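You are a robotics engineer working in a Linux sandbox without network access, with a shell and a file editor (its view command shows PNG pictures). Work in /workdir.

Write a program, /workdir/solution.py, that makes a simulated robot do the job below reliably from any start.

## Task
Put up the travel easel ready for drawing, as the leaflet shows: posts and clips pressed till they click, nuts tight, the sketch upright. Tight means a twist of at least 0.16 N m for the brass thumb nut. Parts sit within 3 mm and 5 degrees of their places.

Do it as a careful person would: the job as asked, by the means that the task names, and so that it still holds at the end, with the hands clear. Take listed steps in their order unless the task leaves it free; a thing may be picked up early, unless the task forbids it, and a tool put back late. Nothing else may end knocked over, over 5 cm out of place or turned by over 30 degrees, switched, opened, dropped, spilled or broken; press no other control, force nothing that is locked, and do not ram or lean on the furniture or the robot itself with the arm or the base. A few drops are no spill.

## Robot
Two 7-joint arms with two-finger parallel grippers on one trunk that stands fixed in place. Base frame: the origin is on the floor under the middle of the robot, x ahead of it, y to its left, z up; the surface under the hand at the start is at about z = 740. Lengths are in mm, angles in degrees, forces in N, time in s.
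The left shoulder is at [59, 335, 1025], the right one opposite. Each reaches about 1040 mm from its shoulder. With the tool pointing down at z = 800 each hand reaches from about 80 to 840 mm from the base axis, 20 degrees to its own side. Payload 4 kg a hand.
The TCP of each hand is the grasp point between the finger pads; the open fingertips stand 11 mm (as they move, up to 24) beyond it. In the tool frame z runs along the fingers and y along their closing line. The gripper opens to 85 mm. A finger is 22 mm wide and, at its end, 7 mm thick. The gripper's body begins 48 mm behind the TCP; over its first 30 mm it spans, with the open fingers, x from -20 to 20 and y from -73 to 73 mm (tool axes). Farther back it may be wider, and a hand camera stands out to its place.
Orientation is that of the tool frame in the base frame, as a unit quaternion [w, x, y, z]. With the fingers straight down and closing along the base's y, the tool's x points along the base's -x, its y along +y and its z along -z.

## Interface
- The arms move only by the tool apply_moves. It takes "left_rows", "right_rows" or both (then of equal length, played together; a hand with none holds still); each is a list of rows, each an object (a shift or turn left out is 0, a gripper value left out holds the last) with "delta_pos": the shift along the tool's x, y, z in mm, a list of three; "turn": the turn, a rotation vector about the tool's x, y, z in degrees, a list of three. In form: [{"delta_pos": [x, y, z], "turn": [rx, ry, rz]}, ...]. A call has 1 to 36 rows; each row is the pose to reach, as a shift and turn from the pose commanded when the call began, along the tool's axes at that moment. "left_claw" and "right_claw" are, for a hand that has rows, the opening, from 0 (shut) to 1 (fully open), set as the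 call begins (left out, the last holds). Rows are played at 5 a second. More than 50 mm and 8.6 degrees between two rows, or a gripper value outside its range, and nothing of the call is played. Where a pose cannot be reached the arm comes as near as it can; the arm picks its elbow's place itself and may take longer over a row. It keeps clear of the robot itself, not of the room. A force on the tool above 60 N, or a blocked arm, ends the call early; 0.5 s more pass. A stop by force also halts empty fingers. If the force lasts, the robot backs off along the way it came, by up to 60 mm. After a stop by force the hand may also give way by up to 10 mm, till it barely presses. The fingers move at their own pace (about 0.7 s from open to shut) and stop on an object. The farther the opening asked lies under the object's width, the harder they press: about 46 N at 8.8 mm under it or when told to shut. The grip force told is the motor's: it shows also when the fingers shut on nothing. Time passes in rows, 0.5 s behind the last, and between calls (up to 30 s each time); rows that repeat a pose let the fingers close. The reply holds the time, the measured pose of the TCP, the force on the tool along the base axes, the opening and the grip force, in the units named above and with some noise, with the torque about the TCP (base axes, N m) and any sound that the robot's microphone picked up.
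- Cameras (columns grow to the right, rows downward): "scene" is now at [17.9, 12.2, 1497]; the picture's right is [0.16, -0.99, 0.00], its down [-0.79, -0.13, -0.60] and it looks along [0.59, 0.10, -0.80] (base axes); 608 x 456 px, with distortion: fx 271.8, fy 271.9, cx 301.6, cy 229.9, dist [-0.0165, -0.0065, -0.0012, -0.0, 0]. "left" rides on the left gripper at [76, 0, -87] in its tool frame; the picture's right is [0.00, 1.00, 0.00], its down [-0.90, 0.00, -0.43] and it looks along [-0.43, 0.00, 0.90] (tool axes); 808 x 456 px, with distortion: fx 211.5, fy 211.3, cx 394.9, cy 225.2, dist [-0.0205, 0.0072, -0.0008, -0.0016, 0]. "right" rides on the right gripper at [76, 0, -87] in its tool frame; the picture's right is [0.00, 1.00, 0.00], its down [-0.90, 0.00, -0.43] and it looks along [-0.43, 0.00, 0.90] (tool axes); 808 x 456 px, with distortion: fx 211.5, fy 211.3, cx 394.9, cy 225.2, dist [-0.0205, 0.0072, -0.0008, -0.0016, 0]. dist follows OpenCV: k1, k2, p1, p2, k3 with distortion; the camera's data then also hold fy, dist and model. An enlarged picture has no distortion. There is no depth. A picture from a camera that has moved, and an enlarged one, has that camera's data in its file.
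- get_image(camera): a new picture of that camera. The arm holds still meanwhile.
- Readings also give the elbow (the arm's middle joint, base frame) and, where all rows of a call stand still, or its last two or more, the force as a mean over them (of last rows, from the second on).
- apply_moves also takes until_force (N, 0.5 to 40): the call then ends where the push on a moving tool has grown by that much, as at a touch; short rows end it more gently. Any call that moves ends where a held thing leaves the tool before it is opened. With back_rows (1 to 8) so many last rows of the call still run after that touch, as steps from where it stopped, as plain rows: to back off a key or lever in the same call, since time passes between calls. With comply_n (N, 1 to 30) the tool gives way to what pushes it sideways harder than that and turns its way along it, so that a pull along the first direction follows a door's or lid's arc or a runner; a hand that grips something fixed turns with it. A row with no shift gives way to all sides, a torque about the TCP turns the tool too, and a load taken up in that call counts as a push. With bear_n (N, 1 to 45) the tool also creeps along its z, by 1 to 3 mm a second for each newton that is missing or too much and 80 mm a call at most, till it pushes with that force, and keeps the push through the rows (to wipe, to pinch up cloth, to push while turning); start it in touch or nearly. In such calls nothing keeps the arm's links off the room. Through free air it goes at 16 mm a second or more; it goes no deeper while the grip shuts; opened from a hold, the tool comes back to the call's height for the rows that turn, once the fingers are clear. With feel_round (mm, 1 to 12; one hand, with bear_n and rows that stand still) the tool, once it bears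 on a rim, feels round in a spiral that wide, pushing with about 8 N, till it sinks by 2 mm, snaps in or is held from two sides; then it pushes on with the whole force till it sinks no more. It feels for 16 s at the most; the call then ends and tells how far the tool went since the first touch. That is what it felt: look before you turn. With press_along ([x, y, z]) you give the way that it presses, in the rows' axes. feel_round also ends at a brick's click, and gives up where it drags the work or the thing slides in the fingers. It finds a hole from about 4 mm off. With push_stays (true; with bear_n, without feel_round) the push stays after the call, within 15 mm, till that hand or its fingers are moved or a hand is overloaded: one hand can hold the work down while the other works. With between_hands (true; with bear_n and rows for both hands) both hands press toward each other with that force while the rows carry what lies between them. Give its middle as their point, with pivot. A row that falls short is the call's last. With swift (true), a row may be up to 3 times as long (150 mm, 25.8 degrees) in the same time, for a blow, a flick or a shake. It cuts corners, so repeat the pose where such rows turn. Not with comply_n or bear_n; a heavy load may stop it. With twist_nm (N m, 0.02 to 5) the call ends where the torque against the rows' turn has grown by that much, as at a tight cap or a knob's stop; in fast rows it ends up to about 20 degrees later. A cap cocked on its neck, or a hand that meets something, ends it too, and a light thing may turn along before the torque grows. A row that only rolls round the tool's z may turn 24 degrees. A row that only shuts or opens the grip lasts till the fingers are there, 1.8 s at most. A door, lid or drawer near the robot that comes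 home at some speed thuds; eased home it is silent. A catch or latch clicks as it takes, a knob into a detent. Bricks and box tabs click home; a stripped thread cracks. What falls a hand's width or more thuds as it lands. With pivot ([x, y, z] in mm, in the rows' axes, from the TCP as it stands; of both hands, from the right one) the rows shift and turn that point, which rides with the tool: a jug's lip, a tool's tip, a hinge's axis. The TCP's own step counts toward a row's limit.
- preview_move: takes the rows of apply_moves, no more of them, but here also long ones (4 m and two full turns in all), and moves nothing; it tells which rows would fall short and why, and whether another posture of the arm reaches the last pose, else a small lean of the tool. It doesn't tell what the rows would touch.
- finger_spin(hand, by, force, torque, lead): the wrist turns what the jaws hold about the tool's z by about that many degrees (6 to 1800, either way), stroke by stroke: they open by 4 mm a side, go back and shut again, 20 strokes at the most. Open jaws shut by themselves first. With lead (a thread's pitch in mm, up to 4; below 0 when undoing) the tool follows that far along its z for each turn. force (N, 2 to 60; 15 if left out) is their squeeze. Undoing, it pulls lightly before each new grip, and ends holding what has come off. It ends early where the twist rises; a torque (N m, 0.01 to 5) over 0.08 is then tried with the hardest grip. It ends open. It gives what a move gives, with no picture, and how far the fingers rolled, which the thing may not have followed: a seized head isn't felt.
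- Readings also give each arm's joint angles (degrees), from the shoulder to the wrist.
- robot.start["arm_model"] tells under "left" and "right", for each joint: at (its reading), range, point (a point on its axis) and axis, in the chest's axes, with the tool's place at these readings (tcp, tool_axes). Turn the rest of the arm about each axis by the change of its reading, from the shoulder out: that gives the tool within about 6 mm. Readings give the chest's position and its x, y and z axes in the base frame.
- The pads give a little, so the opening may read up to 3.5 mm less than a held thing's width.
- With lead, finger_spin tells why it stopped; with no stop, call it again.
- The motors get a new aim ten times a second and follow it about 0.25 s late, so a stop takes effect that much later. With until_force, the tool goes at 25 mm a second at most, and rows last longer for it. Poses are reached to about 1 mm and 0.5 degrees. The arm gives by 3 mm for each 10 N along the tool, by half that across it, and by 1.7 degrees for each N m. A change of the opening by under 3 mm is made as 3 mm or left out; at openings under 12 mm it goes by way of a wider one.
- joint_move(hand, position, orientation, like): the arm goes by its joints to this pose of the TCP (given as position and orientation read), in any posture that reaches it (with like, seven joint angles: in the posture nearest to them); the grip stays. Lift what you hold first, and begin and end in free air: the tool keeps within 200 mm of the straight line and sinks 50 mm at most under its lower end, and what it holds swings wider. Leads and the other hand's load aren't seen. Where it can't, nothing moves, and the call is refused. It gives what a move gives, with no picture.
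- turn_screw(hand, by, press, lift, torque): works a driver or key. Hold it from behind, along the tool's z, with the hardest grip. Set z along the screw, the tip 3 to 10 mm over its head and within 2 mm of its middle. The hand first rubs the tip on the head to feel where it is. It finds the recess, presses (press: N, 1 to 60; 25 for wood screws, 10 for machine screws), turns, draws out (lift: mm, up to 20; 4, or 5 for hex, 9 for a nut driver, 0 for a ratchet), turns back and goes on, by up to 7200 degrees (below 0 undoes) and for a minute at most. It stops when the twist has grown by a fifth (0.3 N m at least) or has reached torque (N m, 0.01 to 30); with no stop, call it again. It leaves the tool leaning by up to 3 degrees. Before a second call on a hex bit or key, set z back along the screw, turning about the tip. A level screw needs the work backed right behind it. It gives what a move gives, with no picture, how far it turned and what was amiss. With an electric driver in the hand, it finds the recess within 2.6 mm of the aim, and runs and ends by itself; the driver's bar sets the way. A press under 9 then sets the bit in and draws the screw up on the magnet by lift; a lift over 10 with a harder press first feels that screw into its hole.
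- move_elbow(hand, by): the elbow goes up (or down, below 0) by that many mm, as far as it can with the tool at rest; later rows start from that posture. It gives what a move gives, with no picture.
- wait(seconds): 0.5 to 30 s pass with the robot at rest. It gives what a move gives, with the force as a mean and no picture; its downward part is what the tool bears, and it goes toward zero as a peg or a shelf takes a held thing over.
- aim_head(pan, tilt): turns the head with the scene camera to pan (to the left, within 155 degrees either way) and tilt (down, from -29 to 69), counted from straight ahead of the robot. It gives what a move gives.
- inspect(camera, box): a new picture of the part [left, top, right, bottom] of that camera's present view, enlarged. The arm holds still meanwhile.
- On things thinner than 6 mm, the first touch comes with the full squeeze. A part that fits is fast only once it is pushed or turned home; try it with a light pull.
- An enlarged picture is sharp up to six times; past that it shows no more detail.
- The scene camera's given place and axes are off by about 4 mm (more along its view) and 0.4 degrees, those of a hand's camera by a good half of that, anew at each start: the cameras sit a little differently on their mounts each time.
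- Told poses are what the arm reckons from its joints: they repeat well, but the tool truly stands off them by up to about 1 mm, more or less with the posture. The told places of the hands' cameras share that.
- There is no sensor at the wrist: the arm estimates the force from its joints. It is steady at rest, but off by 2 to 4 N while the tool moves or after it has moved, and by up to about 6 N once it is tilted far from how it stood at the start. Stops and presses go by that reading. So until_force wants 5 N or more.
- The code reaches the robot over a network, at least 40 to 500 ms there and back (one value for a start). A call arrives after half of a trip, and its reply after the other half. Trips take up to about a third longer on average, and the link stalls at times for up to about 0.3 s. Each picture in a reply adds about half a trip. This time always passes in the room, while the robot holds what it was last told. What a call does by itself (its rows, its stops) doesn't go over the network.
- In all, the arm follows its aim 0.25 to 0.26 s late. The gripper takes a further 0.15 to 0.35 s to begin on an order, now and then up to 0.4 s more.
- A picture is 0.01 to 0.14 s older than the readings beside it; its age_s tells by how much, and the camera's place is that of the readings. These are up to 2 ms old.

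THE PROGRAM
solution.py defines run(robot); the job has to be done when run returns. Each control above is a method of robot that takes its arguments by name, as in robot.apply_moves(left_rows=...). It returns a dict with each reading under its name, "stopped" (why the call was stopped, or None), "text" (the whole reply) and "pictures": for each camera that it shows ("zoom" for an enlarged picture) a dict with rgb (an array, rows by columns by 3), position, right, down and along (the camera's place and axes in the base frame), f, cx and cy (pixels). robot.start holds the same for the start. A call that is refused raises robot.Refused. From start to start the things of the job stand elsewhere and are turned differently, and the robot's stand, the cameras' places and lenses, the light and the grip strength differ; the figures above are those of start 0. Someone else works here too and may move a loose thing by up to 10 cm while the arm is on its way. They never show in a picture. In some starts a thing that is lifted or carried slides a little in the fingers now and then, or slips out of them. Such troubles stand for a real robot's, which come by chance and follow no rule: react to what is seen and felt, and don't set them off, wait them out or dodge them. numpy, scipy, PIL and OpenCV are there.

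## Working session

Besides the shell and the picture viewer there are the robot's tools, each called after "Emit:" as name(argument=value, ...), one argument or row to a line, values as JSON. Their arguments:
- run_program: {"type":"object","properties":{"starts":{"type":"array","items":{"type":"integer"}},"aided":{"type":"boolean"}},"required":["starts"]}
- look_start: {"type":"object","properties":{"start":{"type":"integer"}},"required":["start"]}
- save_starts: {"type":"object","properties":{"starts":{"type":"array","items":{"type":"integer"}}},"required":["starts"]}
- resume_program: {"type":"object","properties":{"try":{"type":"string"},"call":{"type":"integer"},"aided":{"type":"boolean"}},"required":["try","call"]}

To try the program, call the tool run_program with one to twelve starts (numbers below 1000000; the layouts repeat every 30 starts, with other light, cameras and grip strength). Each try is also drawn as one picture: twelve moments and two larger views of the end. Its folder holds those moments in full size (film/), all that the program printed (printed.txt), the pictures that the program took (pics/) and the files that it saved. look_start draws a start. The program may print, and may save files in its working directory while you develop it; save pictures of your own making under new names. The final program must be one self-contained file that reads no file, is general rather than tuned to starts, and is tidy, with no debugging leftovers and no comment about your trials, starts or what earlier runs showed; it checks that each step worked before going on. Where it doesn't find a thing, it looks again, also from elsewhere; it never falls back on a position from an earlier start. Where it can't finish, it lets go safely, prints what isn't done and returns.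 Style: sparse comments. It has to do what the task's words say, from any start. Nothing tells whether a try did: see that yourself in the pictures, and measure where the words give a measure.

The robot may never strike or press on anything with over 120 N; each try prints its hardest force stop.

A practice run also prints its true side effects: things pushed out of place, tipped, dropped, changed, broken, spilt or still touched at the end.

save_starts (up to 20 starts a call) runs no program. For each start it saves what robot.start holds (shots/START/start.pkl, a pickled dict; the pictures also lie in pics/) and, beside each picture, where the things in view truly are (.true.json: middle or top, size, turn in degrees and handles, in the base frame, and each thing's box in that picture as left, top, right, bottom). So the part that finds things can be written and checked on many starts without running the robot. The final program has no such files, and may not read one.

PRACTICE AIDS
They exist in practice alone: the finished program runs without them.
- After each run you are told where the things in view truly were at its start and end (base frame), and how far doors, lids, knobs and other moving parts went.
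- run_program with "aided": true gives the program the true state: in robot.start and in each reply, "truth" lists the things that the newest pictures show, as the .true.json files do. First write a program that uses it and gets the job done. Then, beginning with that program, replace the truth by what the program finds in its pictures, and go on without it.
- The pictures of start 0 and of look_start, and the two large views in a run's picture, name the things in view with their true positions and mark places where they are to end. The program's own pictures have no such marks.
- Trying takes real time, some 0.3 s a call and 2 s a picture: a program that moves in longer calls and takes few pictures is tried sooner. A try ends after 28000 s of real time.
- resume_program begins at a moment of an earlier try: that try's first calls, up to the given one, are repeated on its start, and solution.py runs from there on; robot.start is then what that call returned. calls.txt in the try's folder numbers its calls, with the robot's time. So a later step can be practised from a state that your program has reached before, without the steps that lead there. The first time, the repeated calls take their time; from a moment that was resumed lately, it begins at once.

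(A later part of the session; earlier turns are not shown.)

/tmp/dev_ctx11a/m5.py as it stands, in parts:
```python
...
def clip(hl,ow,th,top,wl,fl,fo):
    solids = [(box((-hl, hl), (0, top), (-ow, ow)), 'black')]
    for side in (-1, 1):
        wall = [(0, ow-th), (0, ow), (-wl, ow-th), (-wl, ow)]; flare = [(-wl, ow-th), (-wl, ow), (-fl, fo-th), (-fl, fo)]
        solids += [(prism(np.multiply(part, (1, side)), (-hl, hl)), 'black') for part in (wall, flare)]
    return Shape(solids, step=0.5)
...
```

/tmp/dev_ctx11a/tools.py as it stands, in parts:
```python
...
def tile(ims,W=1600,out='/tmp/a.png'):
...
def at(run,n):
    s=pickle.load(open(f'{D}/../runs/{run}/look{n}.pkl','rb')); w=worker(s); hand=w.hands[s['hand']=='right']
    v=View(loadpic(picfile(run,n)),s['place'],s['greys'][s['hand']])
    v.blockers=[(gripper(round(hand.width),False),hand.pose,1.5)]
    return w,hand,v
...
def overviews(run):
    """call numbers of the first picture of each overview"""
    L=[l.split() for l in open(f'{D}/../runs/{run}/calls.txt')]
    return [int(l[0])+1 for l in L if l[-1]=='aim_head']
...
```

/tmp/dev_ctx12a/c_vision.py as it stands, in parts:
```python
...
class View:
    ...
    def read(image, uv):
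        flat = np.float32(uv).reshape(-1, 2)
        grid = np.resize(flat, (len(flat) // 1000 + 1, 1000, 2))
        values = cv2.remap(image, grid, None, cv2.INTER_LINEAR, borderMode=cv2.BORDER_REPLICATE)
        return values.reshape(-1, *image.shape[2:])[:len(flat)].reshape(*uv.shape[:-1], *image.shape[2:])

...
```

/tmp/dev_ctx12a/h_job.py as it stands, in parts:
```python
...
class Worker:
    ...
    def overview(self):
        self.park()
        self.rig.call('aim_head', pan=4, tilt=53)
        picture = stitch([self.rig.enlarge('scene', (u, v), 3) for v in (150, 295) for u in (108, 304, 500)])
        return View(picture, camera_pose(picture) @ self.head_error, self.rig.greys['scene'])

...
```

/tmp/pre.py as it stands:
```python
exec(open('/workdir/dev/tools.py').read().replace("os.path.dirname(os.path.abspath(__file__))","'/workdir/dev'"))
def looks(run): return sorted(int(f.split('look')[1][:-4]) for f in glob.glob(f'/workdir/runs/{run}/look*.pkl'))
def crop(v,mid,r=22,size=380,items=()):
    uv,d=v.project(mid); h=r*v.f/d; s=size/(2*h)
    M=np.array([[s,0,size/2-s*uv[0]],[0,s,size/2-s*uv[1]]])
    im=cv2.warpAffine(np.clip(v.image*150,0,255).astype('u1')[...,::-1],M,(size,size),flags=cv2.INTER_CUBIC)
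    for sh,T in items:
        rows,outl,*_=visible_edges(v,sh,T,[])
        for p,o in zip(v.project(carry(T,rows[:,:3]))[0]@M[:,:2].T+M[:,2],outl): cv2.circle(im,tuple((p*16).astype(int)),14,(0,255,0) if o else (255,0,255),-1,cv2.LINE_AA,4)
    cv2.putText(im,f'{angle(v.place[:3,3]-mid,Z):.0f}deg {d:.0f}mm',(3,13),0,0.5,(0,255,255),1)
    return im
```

```bash
cd /workdir/dev; cat > /tmp/v1.py <<'EOF'
exec(open('/tmp/pre.py').read())
run='031_start170'; L=[n for n in looks(run) if n>422][:7]; print(L); ims=[]
for n in L:
    w,h,v=at(run,n); c=[x for x in w.table.things if x.kind=='clip'][0]
    im=np.clip(v.image*150,0,255).astype('u1')[...,::-1]; ims.append(cv2.resize(im,None,fx=.48,fy=.48,interpolation=cv2.INTER_AREA))
v=overview(run,overviews(run)[2]); print(overviews(run))
ims.append(crop(v,np.array([337,-117,750.]),110,390)); ims.append(crop(v,np.array([674,-154,750.]),110,390))
tile(ims)
EOF
python /tmp/v1.py
```

```text
[425, 428, 434, 447, 448, 452, 459]
[11, 242, 350, 438, 463, 495, 528, 556, 589, 621]
```

View /tmp/a.png

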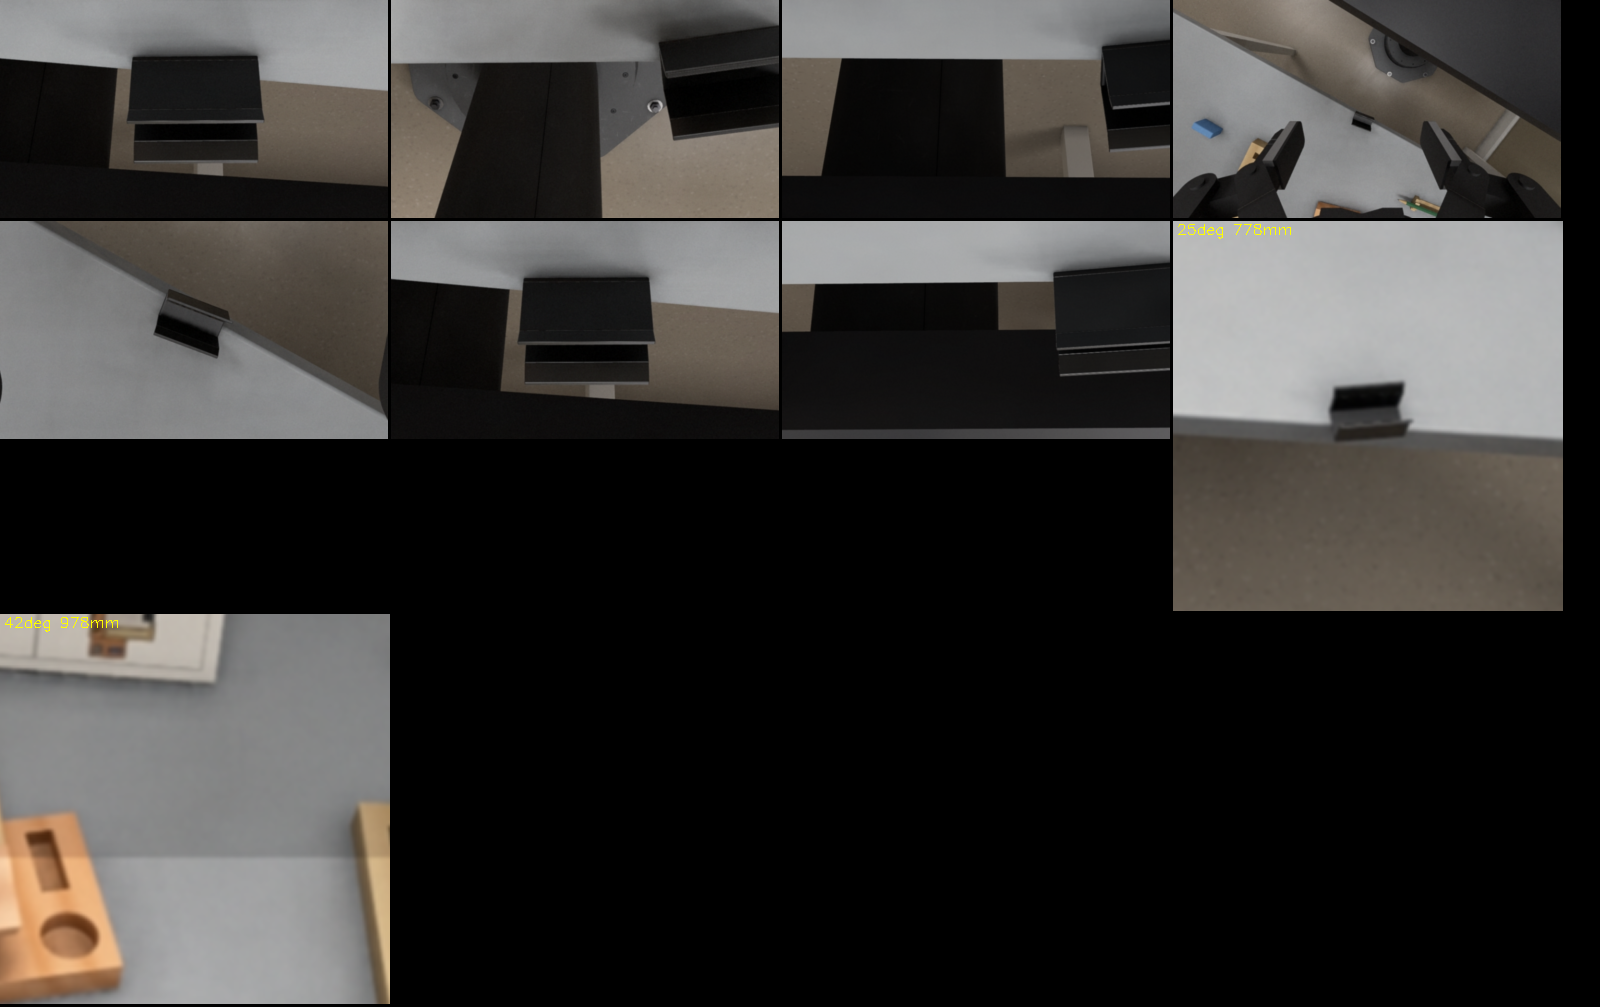

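```bash
cd /workdir/dev; wc -l [a-j]_*.py; cat f_table.py
```

```text
   240 a_geom.py
   245 b_models.py
   256 c_vision.py
    78 d_search.py
   195 e_robot.py
   266 f_table.py
   161 g_plan.py
   330 h_job.py
   261 i_steps.py
  2032 total


# ---------------------------------------------------------------- what is on the table

KIT = ('base', 'leaflet', 'rack', 'holder', 'cradle', 'ledge', 'rail', 'arm', 'arm', 'bottle', 'eraser',
       'nut', 'nut', 'short post', 'short post', 'clip', 'clip')
FITTINGS = ('leaflet', 'rack', 'holder', 'cradle')
GENTLE, ROUND, SHEETS = ('eraser', 'bottle'), ('nut', 'bottle'), ('board', 'pad')
PLAIN = {'clip': 0.8, 'arm': 0.75}
AREA = ((170, 900), (-660, 740))
LEVEL = (5, 5, 0.05, 0.05, 0.05, 5)
NEARLY_LEVEL = (5, 5, 0.6, 0.25, 0.25, 5)
ROUGH = (6, 6, 4, 0.5, 0.5, 6)
STOWED = (5, 5, 0.5, 1.5, 1.5, 5)
LOOSE = (5, 5, 5, 6, 6, 6)
ODDS = {NEARLY_LEVEL: 1.0, STOWED: 0.9, LOOSE: 0.8}


class Thing:
    """A thing is upset if it may lie any way up: after a fall, or once it was not where it had been."""

    def __init__(self, kind, carrier=None, slot=None):
        self.kind, self.shape = kind, SHAPES[kind]
        self.carrier, self.slot = carrier, slot
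        self.pose = self.last = None
        self.upset = False

    @property
    def middle(self):
        return carry(self.pose, self.shape.middle)

    def corners(self, margin=0):
        return carry(self.pose, self.shape.corners + margin * unit(self.shape.corners - self.shape.middle))

    def cloud(self):
        return carry(self.pose, self.shape.skin(int(np.clip(self.shape.radius / 30, 3, 8)))[:, :3])


def laid(shape, T):
    """The pose nearest to T in which the shape rests on the table."""
    rest = max(shape.rests, key=lambda rest: rest[2, :3] @ T[2, :3])
    middle = shift(*carry(T, shape.middle))
    T = middle @ pose(rotvec=swing(T[:3, :3] @ rest[2, :3], Z)) @ inv(middle) @ T
    return moved(T, -Z * headroom(shape, T))


def lies(shape, T):
    return max(apart(laid(shape, T), T)) < 1.5


def usual_rest(kind):
    """How a thing of this kind is laid out."""
    T = {'short post': turn(Y, 90), 'clip': UPRIGHT}.get(kind)
    return np.eye(4) if T is None else moved(T, -Z * carry(T, SHAPES[kind].corners)[:, 2].min())


@functools.cache
def distinct_rests(kind):
    """The ways in which a part can lie, with only one of those that look the same."""
    rests, twins = [], TWINS.get(kind, [np.eye(4)])
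    for T in sorted(SHAPES[kind].rests, key=lambda T: -T[2, 2].round(1) - 0.01 * T[2, 0]):
        low = carry(T, SHAPES[kind].corners)[:, 2].max() < 130
        if low and all(angle(T[2, :3], (rest @ twin)[2, :3]) > 20 for rest in rests for twin in twins):
            rests.append(T)
    return rests


def likest(kind, T, wanted):
    """Of the poses in which a part looks as it does at T, the nearest to a wanted one."""
    if kind in ROUND:
        return frame(T[:3, 3], wanted[:3, 1], T[:3, 2])
    return min((T @ twin for twin in TWINS.get(kind, [np.eye(4)])), key=lambda T: apart(T, wanted)[1])


def propped(shape, T, eye, cloud):
    """The pose in which a shape that is seen at T comes to rest on the table and on a cloud of points."""
    relief = np.full((512, 512), TABLE)
    np.maximum.at(relief, tuple((cloud[:, :2] // 4).astype(int).T), cloud[:, 2])
    relief = cv2.morphologyEx(relief, cv2.MORPH_CLOSE, np.ones((3, 3)))
    middle, skin = carry(T, shape.middle), shape.skin(4)[:, :3] - shape.middle
    tilts = Rotation.from_rotvec(box(range(-12, 13, 2), range(-12, 13, 2), (0,)), degrees=True)
    T = T.copy()
    for _ in range(4):
        options = tilts.as_matrix() @ T[:3, :3]
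        points = skin[::len(skin) // 1500 + 1] @ options.transpose(0, 2, 1)
        under = relief[tuple(np.moveaxis((points[..., :2] + middle[:2]) // 4, 2, 0).astype(int))]
        heights = (under - points[..., 2]).max(1)
        best = np.argmin(heights + tilts.magnitude())
        middle = eye + (middle - eye) * (heights[best] - eye[2]) / (middle[2] - eye[2])
        T[:3, :3], T[:3, 3] = options[best], middle - options[best] @ shape.middle
    return T


def wide_fit(shape, T, view, others, give, spans=None, axes=None, reach=3.0):
    """The fit from T, or a clearly better one from farther round it."""
    if axes is None:
        axes = frame(carry(T, shape.middle), T[:3, np.abs(T[2, :3]).argmin()], Z)
    best, around = Fit(shape, T, view, others, give, axes, reach), T
    for turning in (1, 0) if spans else ():
        if best.support < 0.9:
            for start in sweep(view, shape, around, [(s, at, 0.6) for s, at in others],
                               np.multiply(spans, np.repeat([1, turning], 3)), around @ inv(T) @ axes, 2 + turning):
                fit = Fit(shape, start, view, others, give, start @ inv(T) @ axes, 2)
                best = fit if fit.score > best.score + 0.03 else best
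        around = best.pose
    return best


def best_fit(kind, shape, T, view, others, give=LEVEL, spans=None, reach=3.0):
    """The best of the fits from T and from the poses that look much like it."""
    middle, lying = shift(*shape.middle), kind in GRIPS and lies(shape, T)
    starts = [T @ middle @ alike @ inv(middle) for alike in ALIKE.get(kind, [np.eye(4)])]
    fits = [wide_fit(shape, laid(shape, T) if lying else T, view, others, give, spans, reach=reach) for T in starts]
    return max(fits, key=lambda fit: fit.merit * (1 + 0.02 * (fit is fits[0])))


class Table:
    """The easel, the parts that are still loose and the things that they stand in."""

    def __init__(self):
        self.things = []
        for kind in KIT:
            thing = Thing(kind)
            self.things += [thing] + [Thing(rider, thing, slot) for rider, slot in RIDERS.get(kind, ())]
        self.easel = self.things[0]
        self.members = [(self.easel.shape, np.eye(4))]
        self.seen_spots, self.blanks = [], []

    def known(self, *but):
        return [thing for thing in self.things if thing.pose is not None and thing not in but]

    def others(self, *but):
        return [(thing.shape, thing.pose) for thing in self.known(*but)]

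    def cloud(self, *but):
        return np.vstack([thing.cloud() for thing in self.known(*but)])

    def attach(self, thing, place):
        self.things.remove(thing)
        self.members.append((thing.shape, place))
        self.easel.shape = Shape.union(self.members)

    def riders(self, thing):
        return [rider for rider in self.things if rider.carrier is thing]

    def forget(self, thing):
        thing = thing.carrier or thing
        thing.upset = thing.kind in GRIPS
        for member in [thing] + self.riders(thing):
            if member.pose is not None:
                member.last, member.pose = member.pose, None

    def clear(self, thing, T):
        """Whether a thing at T would be outside of all the others."""
        return all(gap(thing.shape, T, other.cloud()) > -min(3, thing.shape.size.min() / 4)
                   and gap(other.shape, other.pose, carry(T, [thing.shape.middle])) > 0 for other in self.known(thing))

    def blank(self, thing, T):
        """Whether the head was wrong before about such a thing at T."""
        return any(kind == thing.kind and np.linalg.norm(spot - carry(T, thing.shape.middle)) < 20
                   for kind, spot in self.blanks)

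    def search(self, thing, shape, view, area, rests, piled=False):
        """Fits of a thing's shape among what the others leave unexplained, the likeliest last."""
        others, part = self.others(thing), thing.kind in GRIPS
        least = 0.4 if area is AREA else 0.7
        tints = unexplained(view, others, piled, {*shape.tints, 'clutter'} - {None})
        headings = (-130, -50) if thing.kind == 'leaflet' else (0, 360)
        found = sorted((item for rest in rests for item in Search(view, tints, shape, rest).best(area, headings)
                        if item[0] > 0.3), key=lambda item: -item[0])
        if piled:
            cloud = self.cloud(thing)
            found = [(score, propped(shape, T, view.place[:3, 3], cloud)) for score, T in found[:14]]
        found = [(score, T) for score, T in found if not (area is AREA and self.blank(thing, T))
                 and (not lies(shape, T) if piled else not part or self.clear(thing, T))]
        fits, give = [], LOOSE if piled else LEVEL if part else ROUGH
        for score, T in found[:10]:
            if area is not AREA or not fits or score > fits[-1][0] - 0.75:
                spans = (8, 8, 0, 0, 0, 12) if thing.upset else (21, 21, 0, 0, 0, 8) if not part else None
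                spans = spans if score > found[0][0] - 0.1 else None
                fit = best_fit(thing.kind, shape, T, view, others, give, spans, 3 + shape.radius / 40)
                if fit.support > least and fit.score > 0.28 and (score + fit.score > 0.88 or fit.support > 0.75):
                    fits = sorted(fits + [(score + fit.score, fit)], key=lambda item: item[0])
        return [fit for _, fit in fits]

    def find(self, thing, view, area=AREA, any_way=False):
        """Looks for a thing, with what rides in it, where it last was and then all over the area."""
        riders, shape, part, fits = self.riders(thing), thing.shape, thing.kind in GRIPS, []
        if riders:
            shape = Shape.union([(shape, np.eye(4))] + [(rider.shape, rider.slot) for rider in riders])
        if thing.last is not None and not any_way and not (area is AREA and self.blank(thing, thing.last)):
            fit = wide_fit(shape, thing.last, view, self.others(), LEVEL if part else ROUGH, (8, 8, 0, 0, 0, 5))
            if fit.good and fit.score > 0.28 and (area is AREA or fit.support > 0.7):
                fits = [fit]
        for piled in (False, True)[:1 + any_way]:
            rests = distinct_rests(thing.kind) if any_way else [usual_rest(thing.kind)]
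            fits = fits or self.search(thing, shape, view, area, rests, piled)
        if fits:
            T = fits[-1].pose
            thing.pose = T if part else frame(np.r_[T[:2, 3], TABLE], np.cross(Z, T[:3, 0]), Z)
            thing.upset |= any_way
            self.seen_spots += [] if thing.upset else [thing.middle[:2]]
            for rider in riders:
                rider.pose = thing.pose @ rider.slot
            for rider in riders:
                rider.pose = best_fit(rider.kind, rider.shape, rider.pose, view, self.others(rider), reach=2).pose

    def shows(self, view, thing):
        points = carry(thing.pose, thing.shape.edges[::10, :3])
        return view.seen(points, [(shape, T, 1) for shape, T in self.others(thing)]).mean() > 0.6

    def measure(self, thing, view):
        """Fits a thing in a close view; forgets it and gives false if it is not there."""
        shape, others = thing.shape, self.others(thing, thing.carrier)
        starts = [(thing.pose, NEARLY_LEVEL if thing is self.easel or lies(shape, thing.pose) else STOWED)]
        if thing.upset and not lies(shape, thing.pose):
            T = propped(shape, thing.pose, view.place[:3, 3], self.cloud(thing))
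            starts += [(thing.pose, LOOSE), (T, NEARLY_LEVEL if lies(shape, T) else STOWED)]
        spans = (21, 21, 0, 0, 0, 2 if thing is self.easel else 10)
        fits = [(best_fit(thing.kind, shape, T, view, others, give, spans), give) for T, give in starts]
        if thing.upset:
            area, rests = np.add.outer(thing.middle[:2], (-50, 50)), distinct_rests(thing.kind)
            fits += [(rival, NEARLY_LEVEL) for rival in self.search(thing, shape, view, area, rests)]
            rests = [moved(rest, Z * headroom(shape, thing.pose)) for rest in rests]
            fits += [(rival, LOOSE) for rival in self.search(thing, shape, view, area, rests, True)]
        fit, give = max(fits, key=lambda item: item[0].evidence * item[0].good * item[0].tint ** 0.5 * ODDS[item[1]])
        if fit.good:
            thing.pose = laid(shape, fit.pose) if give is NEARLY_LEVEL else fit.pose
        else:
            self.blanks.append((thing.kind, thing.middle))
            self.forget(thing)
        return fit.good

    def review(self, view):
        """Forgets the things that the view shows to be gone."""
        for thing in self.known():
            if thing.pose is not None and thing.kind not in FITTINGS and self.shows(view, thing):
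                fit = Fit(thing.shape, thing.pose, view, self.others(thing), LEVEL, reach=3)
                if fit.score < 0.28 or fit.support < 0.4:
                    self.forget(thing)

    def find_lost(self, view, area=AREA):
        for any_way in (False, True):
            for thing in self.things:
                if thing.pose is None and thing.carrier is None and (thing.kind in GRIPS or not any_way):
                    self.find(thing, view, area, any_way)

    def lacks(self, kind=None):
        """The things that have not been found: all of them, or those needed to fit a part of this kind."""
        lost = [thing for thing in self.things if thing.pose is None]
        at_hand = any(thing.kind == kind for thing in self.known())
        return [thing for thing in lost if kind is None or thing is self.easel or thing.kind == kind and not at_hand]

    def free_spots(self, radius, spacing, count):
        """Spots with room round them between the things, spread over the table's middle."""
        cloud = cKDTree(self.cloud()[::5, :2])
        hull = ConvexHull(self.seen_spots).equations
        spots = box(range(260, 720, 15), range(-380, 400, 15), (TABLE,))
        spots = spots[(spots[:, :2] @ hull[:, :2].T + hull[:, 2]).max(1) < 0]
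        room = cloud.query(spots[:, :2])[0]
        merit = np.minimum(room, radius + 50) - 0.1 * np.hypot(spots[:, 0] - 450, spots[:, 1])
        chosen = []
        for k in np.argsort(-merit):
            if room[k] > 25 and len(chosen) < count and all(np.linalg.norm(spots[k] - spot) > spacing for spot in chosen):
                chosen.append(spots[k])
        return chosen
```

```bash
cd /workdir/dev; cat i_steps.py
```

```text
# ---------------------------------------------------------------- the leaflet's steps

SIDES = (('left', -1), ('right', 1))
PENCIL = LEDGE @ shift(0, -13.2, LEDGE_THICK + 3.5)
STANDING, LADDER_WIDTH = 53.0, 60.0
STARTED, IN_PLACE = 14.0, 2.7


def leaning(kind, place, slant):
    """A sheet that stands against the ledge, raised by slant from its place."""
    return place @ shift(y=SHAPES[kind].corners[:, 2].max() * np.sin(np.radians(slant))) @ turn(X, slant)


def sheet_seat(kind, place):
    length = SHAPES[kind].corners[:, 1].max()
    upright = shift(*carry(place, (0, length, 0))) @ shift(0, -LADDER_WIDTH / 2, 12 - length) @ UPRIGHT
    return Seat(f'the {kind}', kind, place, 16, Z, leaning(kind, place @ shift(y=0.9), STANDING), upright)


STEPS = [
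    *POSTS,
    Seat('the rail', 'rail', shift(0, POST_Y, DECK + COLLAR), TALL_RISE + 11 - COLLAR),
    *(Seat(f'the {side} arm', 'arm', RAMP @ shift(x * POST_X), 10) for side, x in SIDES),
    Seat('the ledge', 'ledge', LEDGE, 29, None, STUDS),
    *(Seat(f'the {side} nut', 'nut', STUDS @ shift(x * POST_X, 0, LEDGE_THICK), 5, None,
           STUDS @ shift(x * POST_X, 0, LEDGE_THICK + 6)) for side, x in SIDES),
    sheet_seat('board', FACE),
    sheet_seat('pad', FACE @ shift(z=6)),
    *(Seat(f'the {side} clip', 'clip', FACE @ shift(x * NOTCH_X, NOTCH_Y, 7.7), 24, FACE[:3, 1],
           FACE @ shift(x * NOTCH_X, NOTCH_Y + 9.5, 7.7)) for side, x in SIDES),
    Seat('the eraser', 'eraser', shift(177, -15, DECK - 12), 12),
    Seat('the bottle', 'bottle', shift(177, -66, DECK - 14), 14),
    Seat('the pencil', 'pencil', PENCIL, 0, Z, shift(*PENCIL[:3, 3] + 9 * Z)),
]


def prods(face, depth, leans):
    """Poses of the shut fingers whose side, depth from their tips, lies on a face; its y leads inward."""
    return np.array([face @ turn(Y, side) @ turn(X, lean) @ shift(y=-11) @ turn(Z, yaw) @ DOWN
                     @ shift(z=depth - fingertip(0))
                     for side, lean, yaw in itertools.product((0, -15, 15, -30, 30), leans, (-90, 90))])


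class Builder(Worker):
    """Fits the parts to the easel. A fit_ method lets the part go in its seat, a fasten_ one makes it fast."""

    catches = 0

    @property
    def fast(self):
        return self.part.kind in SHEETS or self.rig.catches > self.catches

    def press_home(self, hand, way, forces):
        """Pushes harder and harder till the part clicks or something gives way."""
        for force in forces:
            if self.fast or hand.press(way, force) > 9 and force > forces[0]:
                break
        hand.press(way, 1.5)

    def tighten(self, hand):
        for _ in range(4):
            if self.rig.call('finger_spin', hand=hand.name, by=1800, lead=1, torque=0.22)['stopped']:
                break

    def fit_plain(self, hand, seat):
        self.insert(hand, seat)
        self.let_go(hand)

    def fit_post(self, hand, seat):
        self.insert(hand, seat)
        self.press_home(hand, -Z, (17, 24, 30))
        self.let_go(hand)

    def fasten_post(self, seat):
        """Presses on the post's peg with the shut fingers."""
        home = self.easel.pose @ seat.place
        peg = shift(*carry(home, max(self.part.shape.corners, key=lambda corner: corner[2])))
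        hand, T = self.reach_for([peg @ yaw @ turn(Y, lean) @ DOWN @ shift(z=-fingertip(0))
                                  for yaw in yaws(12) for lean in (0, -12, 12)], 0, 1)
        hand.line(moved(T, 15 * Z), 0)
        hand.feel(moved(T, -3 * Z), 7)
        self.press_home(hand, -Z, (25, 35, 45))
        hand.withdraw()
        hand.jaws(85)
        return hand

    def fit_nut(self, hand, seat):
        """Sets the nut on its stud, and turns it at once if it sits true in the hand."""
        self.insert(hand, seat)
        if angle(hand.held[:3, 2], -Z) < 2 and np.hypot(*hand.held[:2, 3]) < 1:
            self.tighten(hand)
        self.let_go(hand)

    def fasten_nut(self, seat):
        """Grips the nut where it stands on its stud and turns it on."""
        holds, home = GRIPS['nut'], self.easel.pose @ seat.place
        width = round(holds.widths[0] + SPARE)
        nut = home @ shift(z=np.clip(carry(inv(home), self.part.pose[:3, 3])[2], 0, 7))
        hand, T = self.reach_for(nut @ holds.poses[(holds.leans == 0) & ~holds.makeshift], width, 1.5)
        hand.line(T @ shift(z=-25), width)
        hand.feel(T, 9)
        self.tighten(hand)
        hand.withdraw()
        return hand

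    def fit_sheet(self, hand, seat):
        """Stands the sheet against the ledge and lowers it as it leans on the rear finger."""
        self.insert(hand, seat)
        E, length = self.easel.pose, hand.thing.shape.corners[:, 1].max()
        start = inv(E) @ hand.pose
        rear = int(start[1, 1] < 0)
        finger = gripper(round(LADDER_WIDTH)).solids[1 - rear]
        tops = [carry(leaning(seat.kind, seat.place, slant), (0, length, 0)) for slant in np.linspace(STANDING, 0, 19)]
        tops += [tops[-1] + Y * back for back in (2, 4)]
        overlap = tops[0][2] - carry(start, finger)[:, 2].min()
        upright, poses = swing(start[:3, 1] * (1 - 2 * rear), Y), []
        for k, top in enumerate(tops[3:], 1):
            T = shift(*start[:3, 3]) @ pose(rotvec=upright * min(k / 6, 1)) @ shift(*-start[:3, 3]) @ start
            T = moved(T, Z * (top[2] - np.interp(k, (0, 8), (overlap, 13)) - carry(T, finger)[:, 2].min()))
            T = moved(T, Y * (LADDER_WIDTH * (rear - 0.5) + carry(inv(T), top)[1]) / T[1, 1])
            if seat.kind == 'pad':
                T = moved(T, Z * max(1.5 - carry(inv(seat.place) @ T, finger)[:, 2].min(), 0) / FACE[2, 2])
            poses.append(E @ T)
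        hand.jaws(22)
        hand.thing.pose, hand.thing = E @ seat.place, None
        hand.follow(poses, LADDER_WIDTH)
        hand.withdraw()

    def fasten_sheet(self, seat):
        """Nudges the sheet into its place with the shut fingers."""
        home, shape = self.easel.pose @ seat.place, self.part.shape
        off = carry(inv(home), self.part.middle) - shape.middle
        right, top, thick = shape.corners.max(0)
        way, x, y = (X * np.sign(off[0]), right, 0.4 * top) if abs(off[0]) > off[1] else (Y, 0, top)
        edge = home @ shift(x * way[0], y, thick - 2 + max(off[2], 0)) @ turn(Z, heading(way) + 90)
        back = home[:3, :3] @ way * (off @ way + 6)
        hand, T = self.reach_for(prods(moved(edge, back), 5, (0,))[:6], 0, 0.5)
        hand.line(T @ shift(z=-25), 0)
        hand.feel(T, 8)
        hand.feel(moved(hand.pose, -back), 9)
        hand.line(moved(hand.pose, unit(back) * 4))
        hand.withdraw()
        hand.jaws(85)
        return hand

    fit_board = fit_pad = fit_sheet
    fasten_board = fasten_pad = fasten_sheet

    def fit_clip(self, hand, seat):
        """Slides the clip on far enough for it to hold by itself."""
        for _ in range(3):
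            tool, out = self.offer(hand, seat)
            hand.line(moved(tool, out * (seat.depth - 4)))
            if hand.feel(tool, 8, slow=10) > 2:
                hand.feel(tool, 8, slow=10)
            if (hand.pose - self.aim(hand, seat))[:3, 3] @ out < SEATED:
                return self.let_go(hand)
            hand.line(moved(hand.pose, out * seat.depth), step=6)
        raise Trouble('the clip does not go on')

    def fasten_clip(self, seat):
        """One hand pushes on the clip's spine while the other stands against the ledge below it."""
        E, x = self.easel.pose, seat.place[0, 3]
        out = E[:3, :3] @ seat.out
        spine = E @ FACE @ shift(x, NOTCH_Y + 1.6, 5.5) @ turn(Z, 180)
        pushes = list(self.choices(prods(spine @ shift(y=-12), 5, (0, 15, 30)), 0, 1))
        stands = list(self.choices(prods(E @ LEDGE @ shift(x, -23.5, 25), 16, (0, -12, -25)), 0, 0))
        pairs = [(a + b + 3 * ramp(gap(gripper(0), A, carry(B, gripper(0).skin(20)[:, :3])), 40, 15), first, A, second, B)
                 for (a, first, A), (b, second, B) in itertools.product(pushes, stands) if first is not second]
        if not pairs:
            raise Trouble('the hands cannot both reach the easel')
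        _, pusher, push, holder, stand = min(pairs, key=lambda pair: pair[0])
        self.park(but=pusher)
        self.travel(pusher, moved(push, out * 6) @ shift(z=-35), 0)
        self.travel(holder, moved(stand, -out * 6) @ shift(z=-35), 0)
        holder.line(moved(stand, -out * 6), step=10)
        holder.line(moved(stand, out * 2.5))
        pusher.line(moved(push, out * 6), step=10)
        pusher.feel(moved(push, -out * 14), 7)
        self.press_home(pusher, -out, (14, 22, 30, 38, 45))
        for hand, away in ((pusher, out), (holder, -out)):
            hand.line(moved(hand.pose, away * 8))
            hand.withdraw()
        self.park(but=pusher)
        pusher.jaws(85)
        return pusher

    def fit_pencil(self, hand, seat):
        tool, out = self.offer(hand, seat)
        hand.feel(tool, 7)
        self.let_go(hand)

    def check(self, seat, hand=None):
        """Looks at the part in its seat; gives how far it is off, in mm or in steps of 1.6 degrees."""
        thing = self.part
        thing.pose = self.easel.pose @ seat.place
        hand = hand or self.hover(thing.middle, 180 + thing.shape.radius)
        view = hand.look(thing.corners(max(30, 90 - thing.shape.radius)))
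        self.measure_easel(view, thing.middle)
        home, others = self.easel.pose @ seat.place, self.table.others(thing)
        axes, give = home @ shift(*thing.shape.middle), (2, 2, 2, 1.5, 1.5, 1.5)
        fit = Fit(thing.shape, home, view, others, give, axes)
        if not fit.good or fit.support < 0.85 and thing.kind in (*SHEETS, 'clip'):
            fit = wide_fit(thing.shape, home, view, others, give, (9, 13, 7, 0, 0, 6), axes)
        if not fit.good or fit.support < PLAIN.get(thing.kind, 0):
            thing.pose = None
            return np.inf
        thing.pose = fit.pose
        off, ray = carry(fit.pose, thing.shape.middle) - axes[:3, 3], unit(axes[:3, 3] - view.place[:3, 3])
        return max(np.linalg.norm(off - 0.5 * ray * (off @ ray)), apart(home, fit.pose)[1] / 1.6)

    def attempt(self, seat, again):
        """Goes on with a step from where it stands."""
        kind = seat.kind.split()[-1]
        fit, fasten = getattr(self, 'fit_' + kind, self.fit_plain), getattr(self, 'fasten_' + kind, None)
        self.empty_hands()
        if self.easel.pose is None:
            self.find_lost()
        off = self.check(seat) if self.part else np.inf
        if off > (STARTED if fasten else IN_PLACE):
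            self.part = self.part if np.isfinite(off) else None
            if again and not self.part or self.table.lacks(seat.kind):
                self.find_lost(seat.kind)
            hand, chosen = self.bring(seat, self.part)
            self.part, self.catches = hand.thing, self.rig.catches
            fit(hand, chosen)
            off = self.check(seat, hand)
        leeway = 1.8 if seat.kind in SHEETS and not again else IN_PLACE
        if fasten and off < STARTED and (off > leeway or not self.fast):
            off = self.check(seat, fasten(seat))
        if off > IN_PLACE or fasten and not self.fast:
            raise Trouble('it is not in its place' if off > IN_PLACE else 'it is not fast')
        aside = carry(inv(self.easel.pose @ seat.place), self.part.middle)[0]
        self.table.attach(self.part, seat.place @ shift(aside if seat.kind in (*SHEETS, 'ledge') else 0))

    def put(self, seat):
        """Does one step of the leaflet; false if it could not be done."""
        self.part, self.failed, self.table.blanks = None, [], []
        for again in range(8):
            self.tried = None
            try:
                self.attempt(seat, again)
                return True
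            except Exception as trouble:
                print(f'{seat.name}: {trouble}')
                self.failed += [self.tried] if self.tried else []
        return False


def run(robot):
    builder = Builder(robot)
        builder.take_stock()
    done = list(itertools.takewhile(builder.put, STEPS))
    for tidy in (builder.empty_hands, builder.park):
            tidy()
    missing = ', '.join(seat.name for seat in STEPS[len(done):])
    print(f'Not done: {missing}.' if missing else 'The easel is ready.')
```

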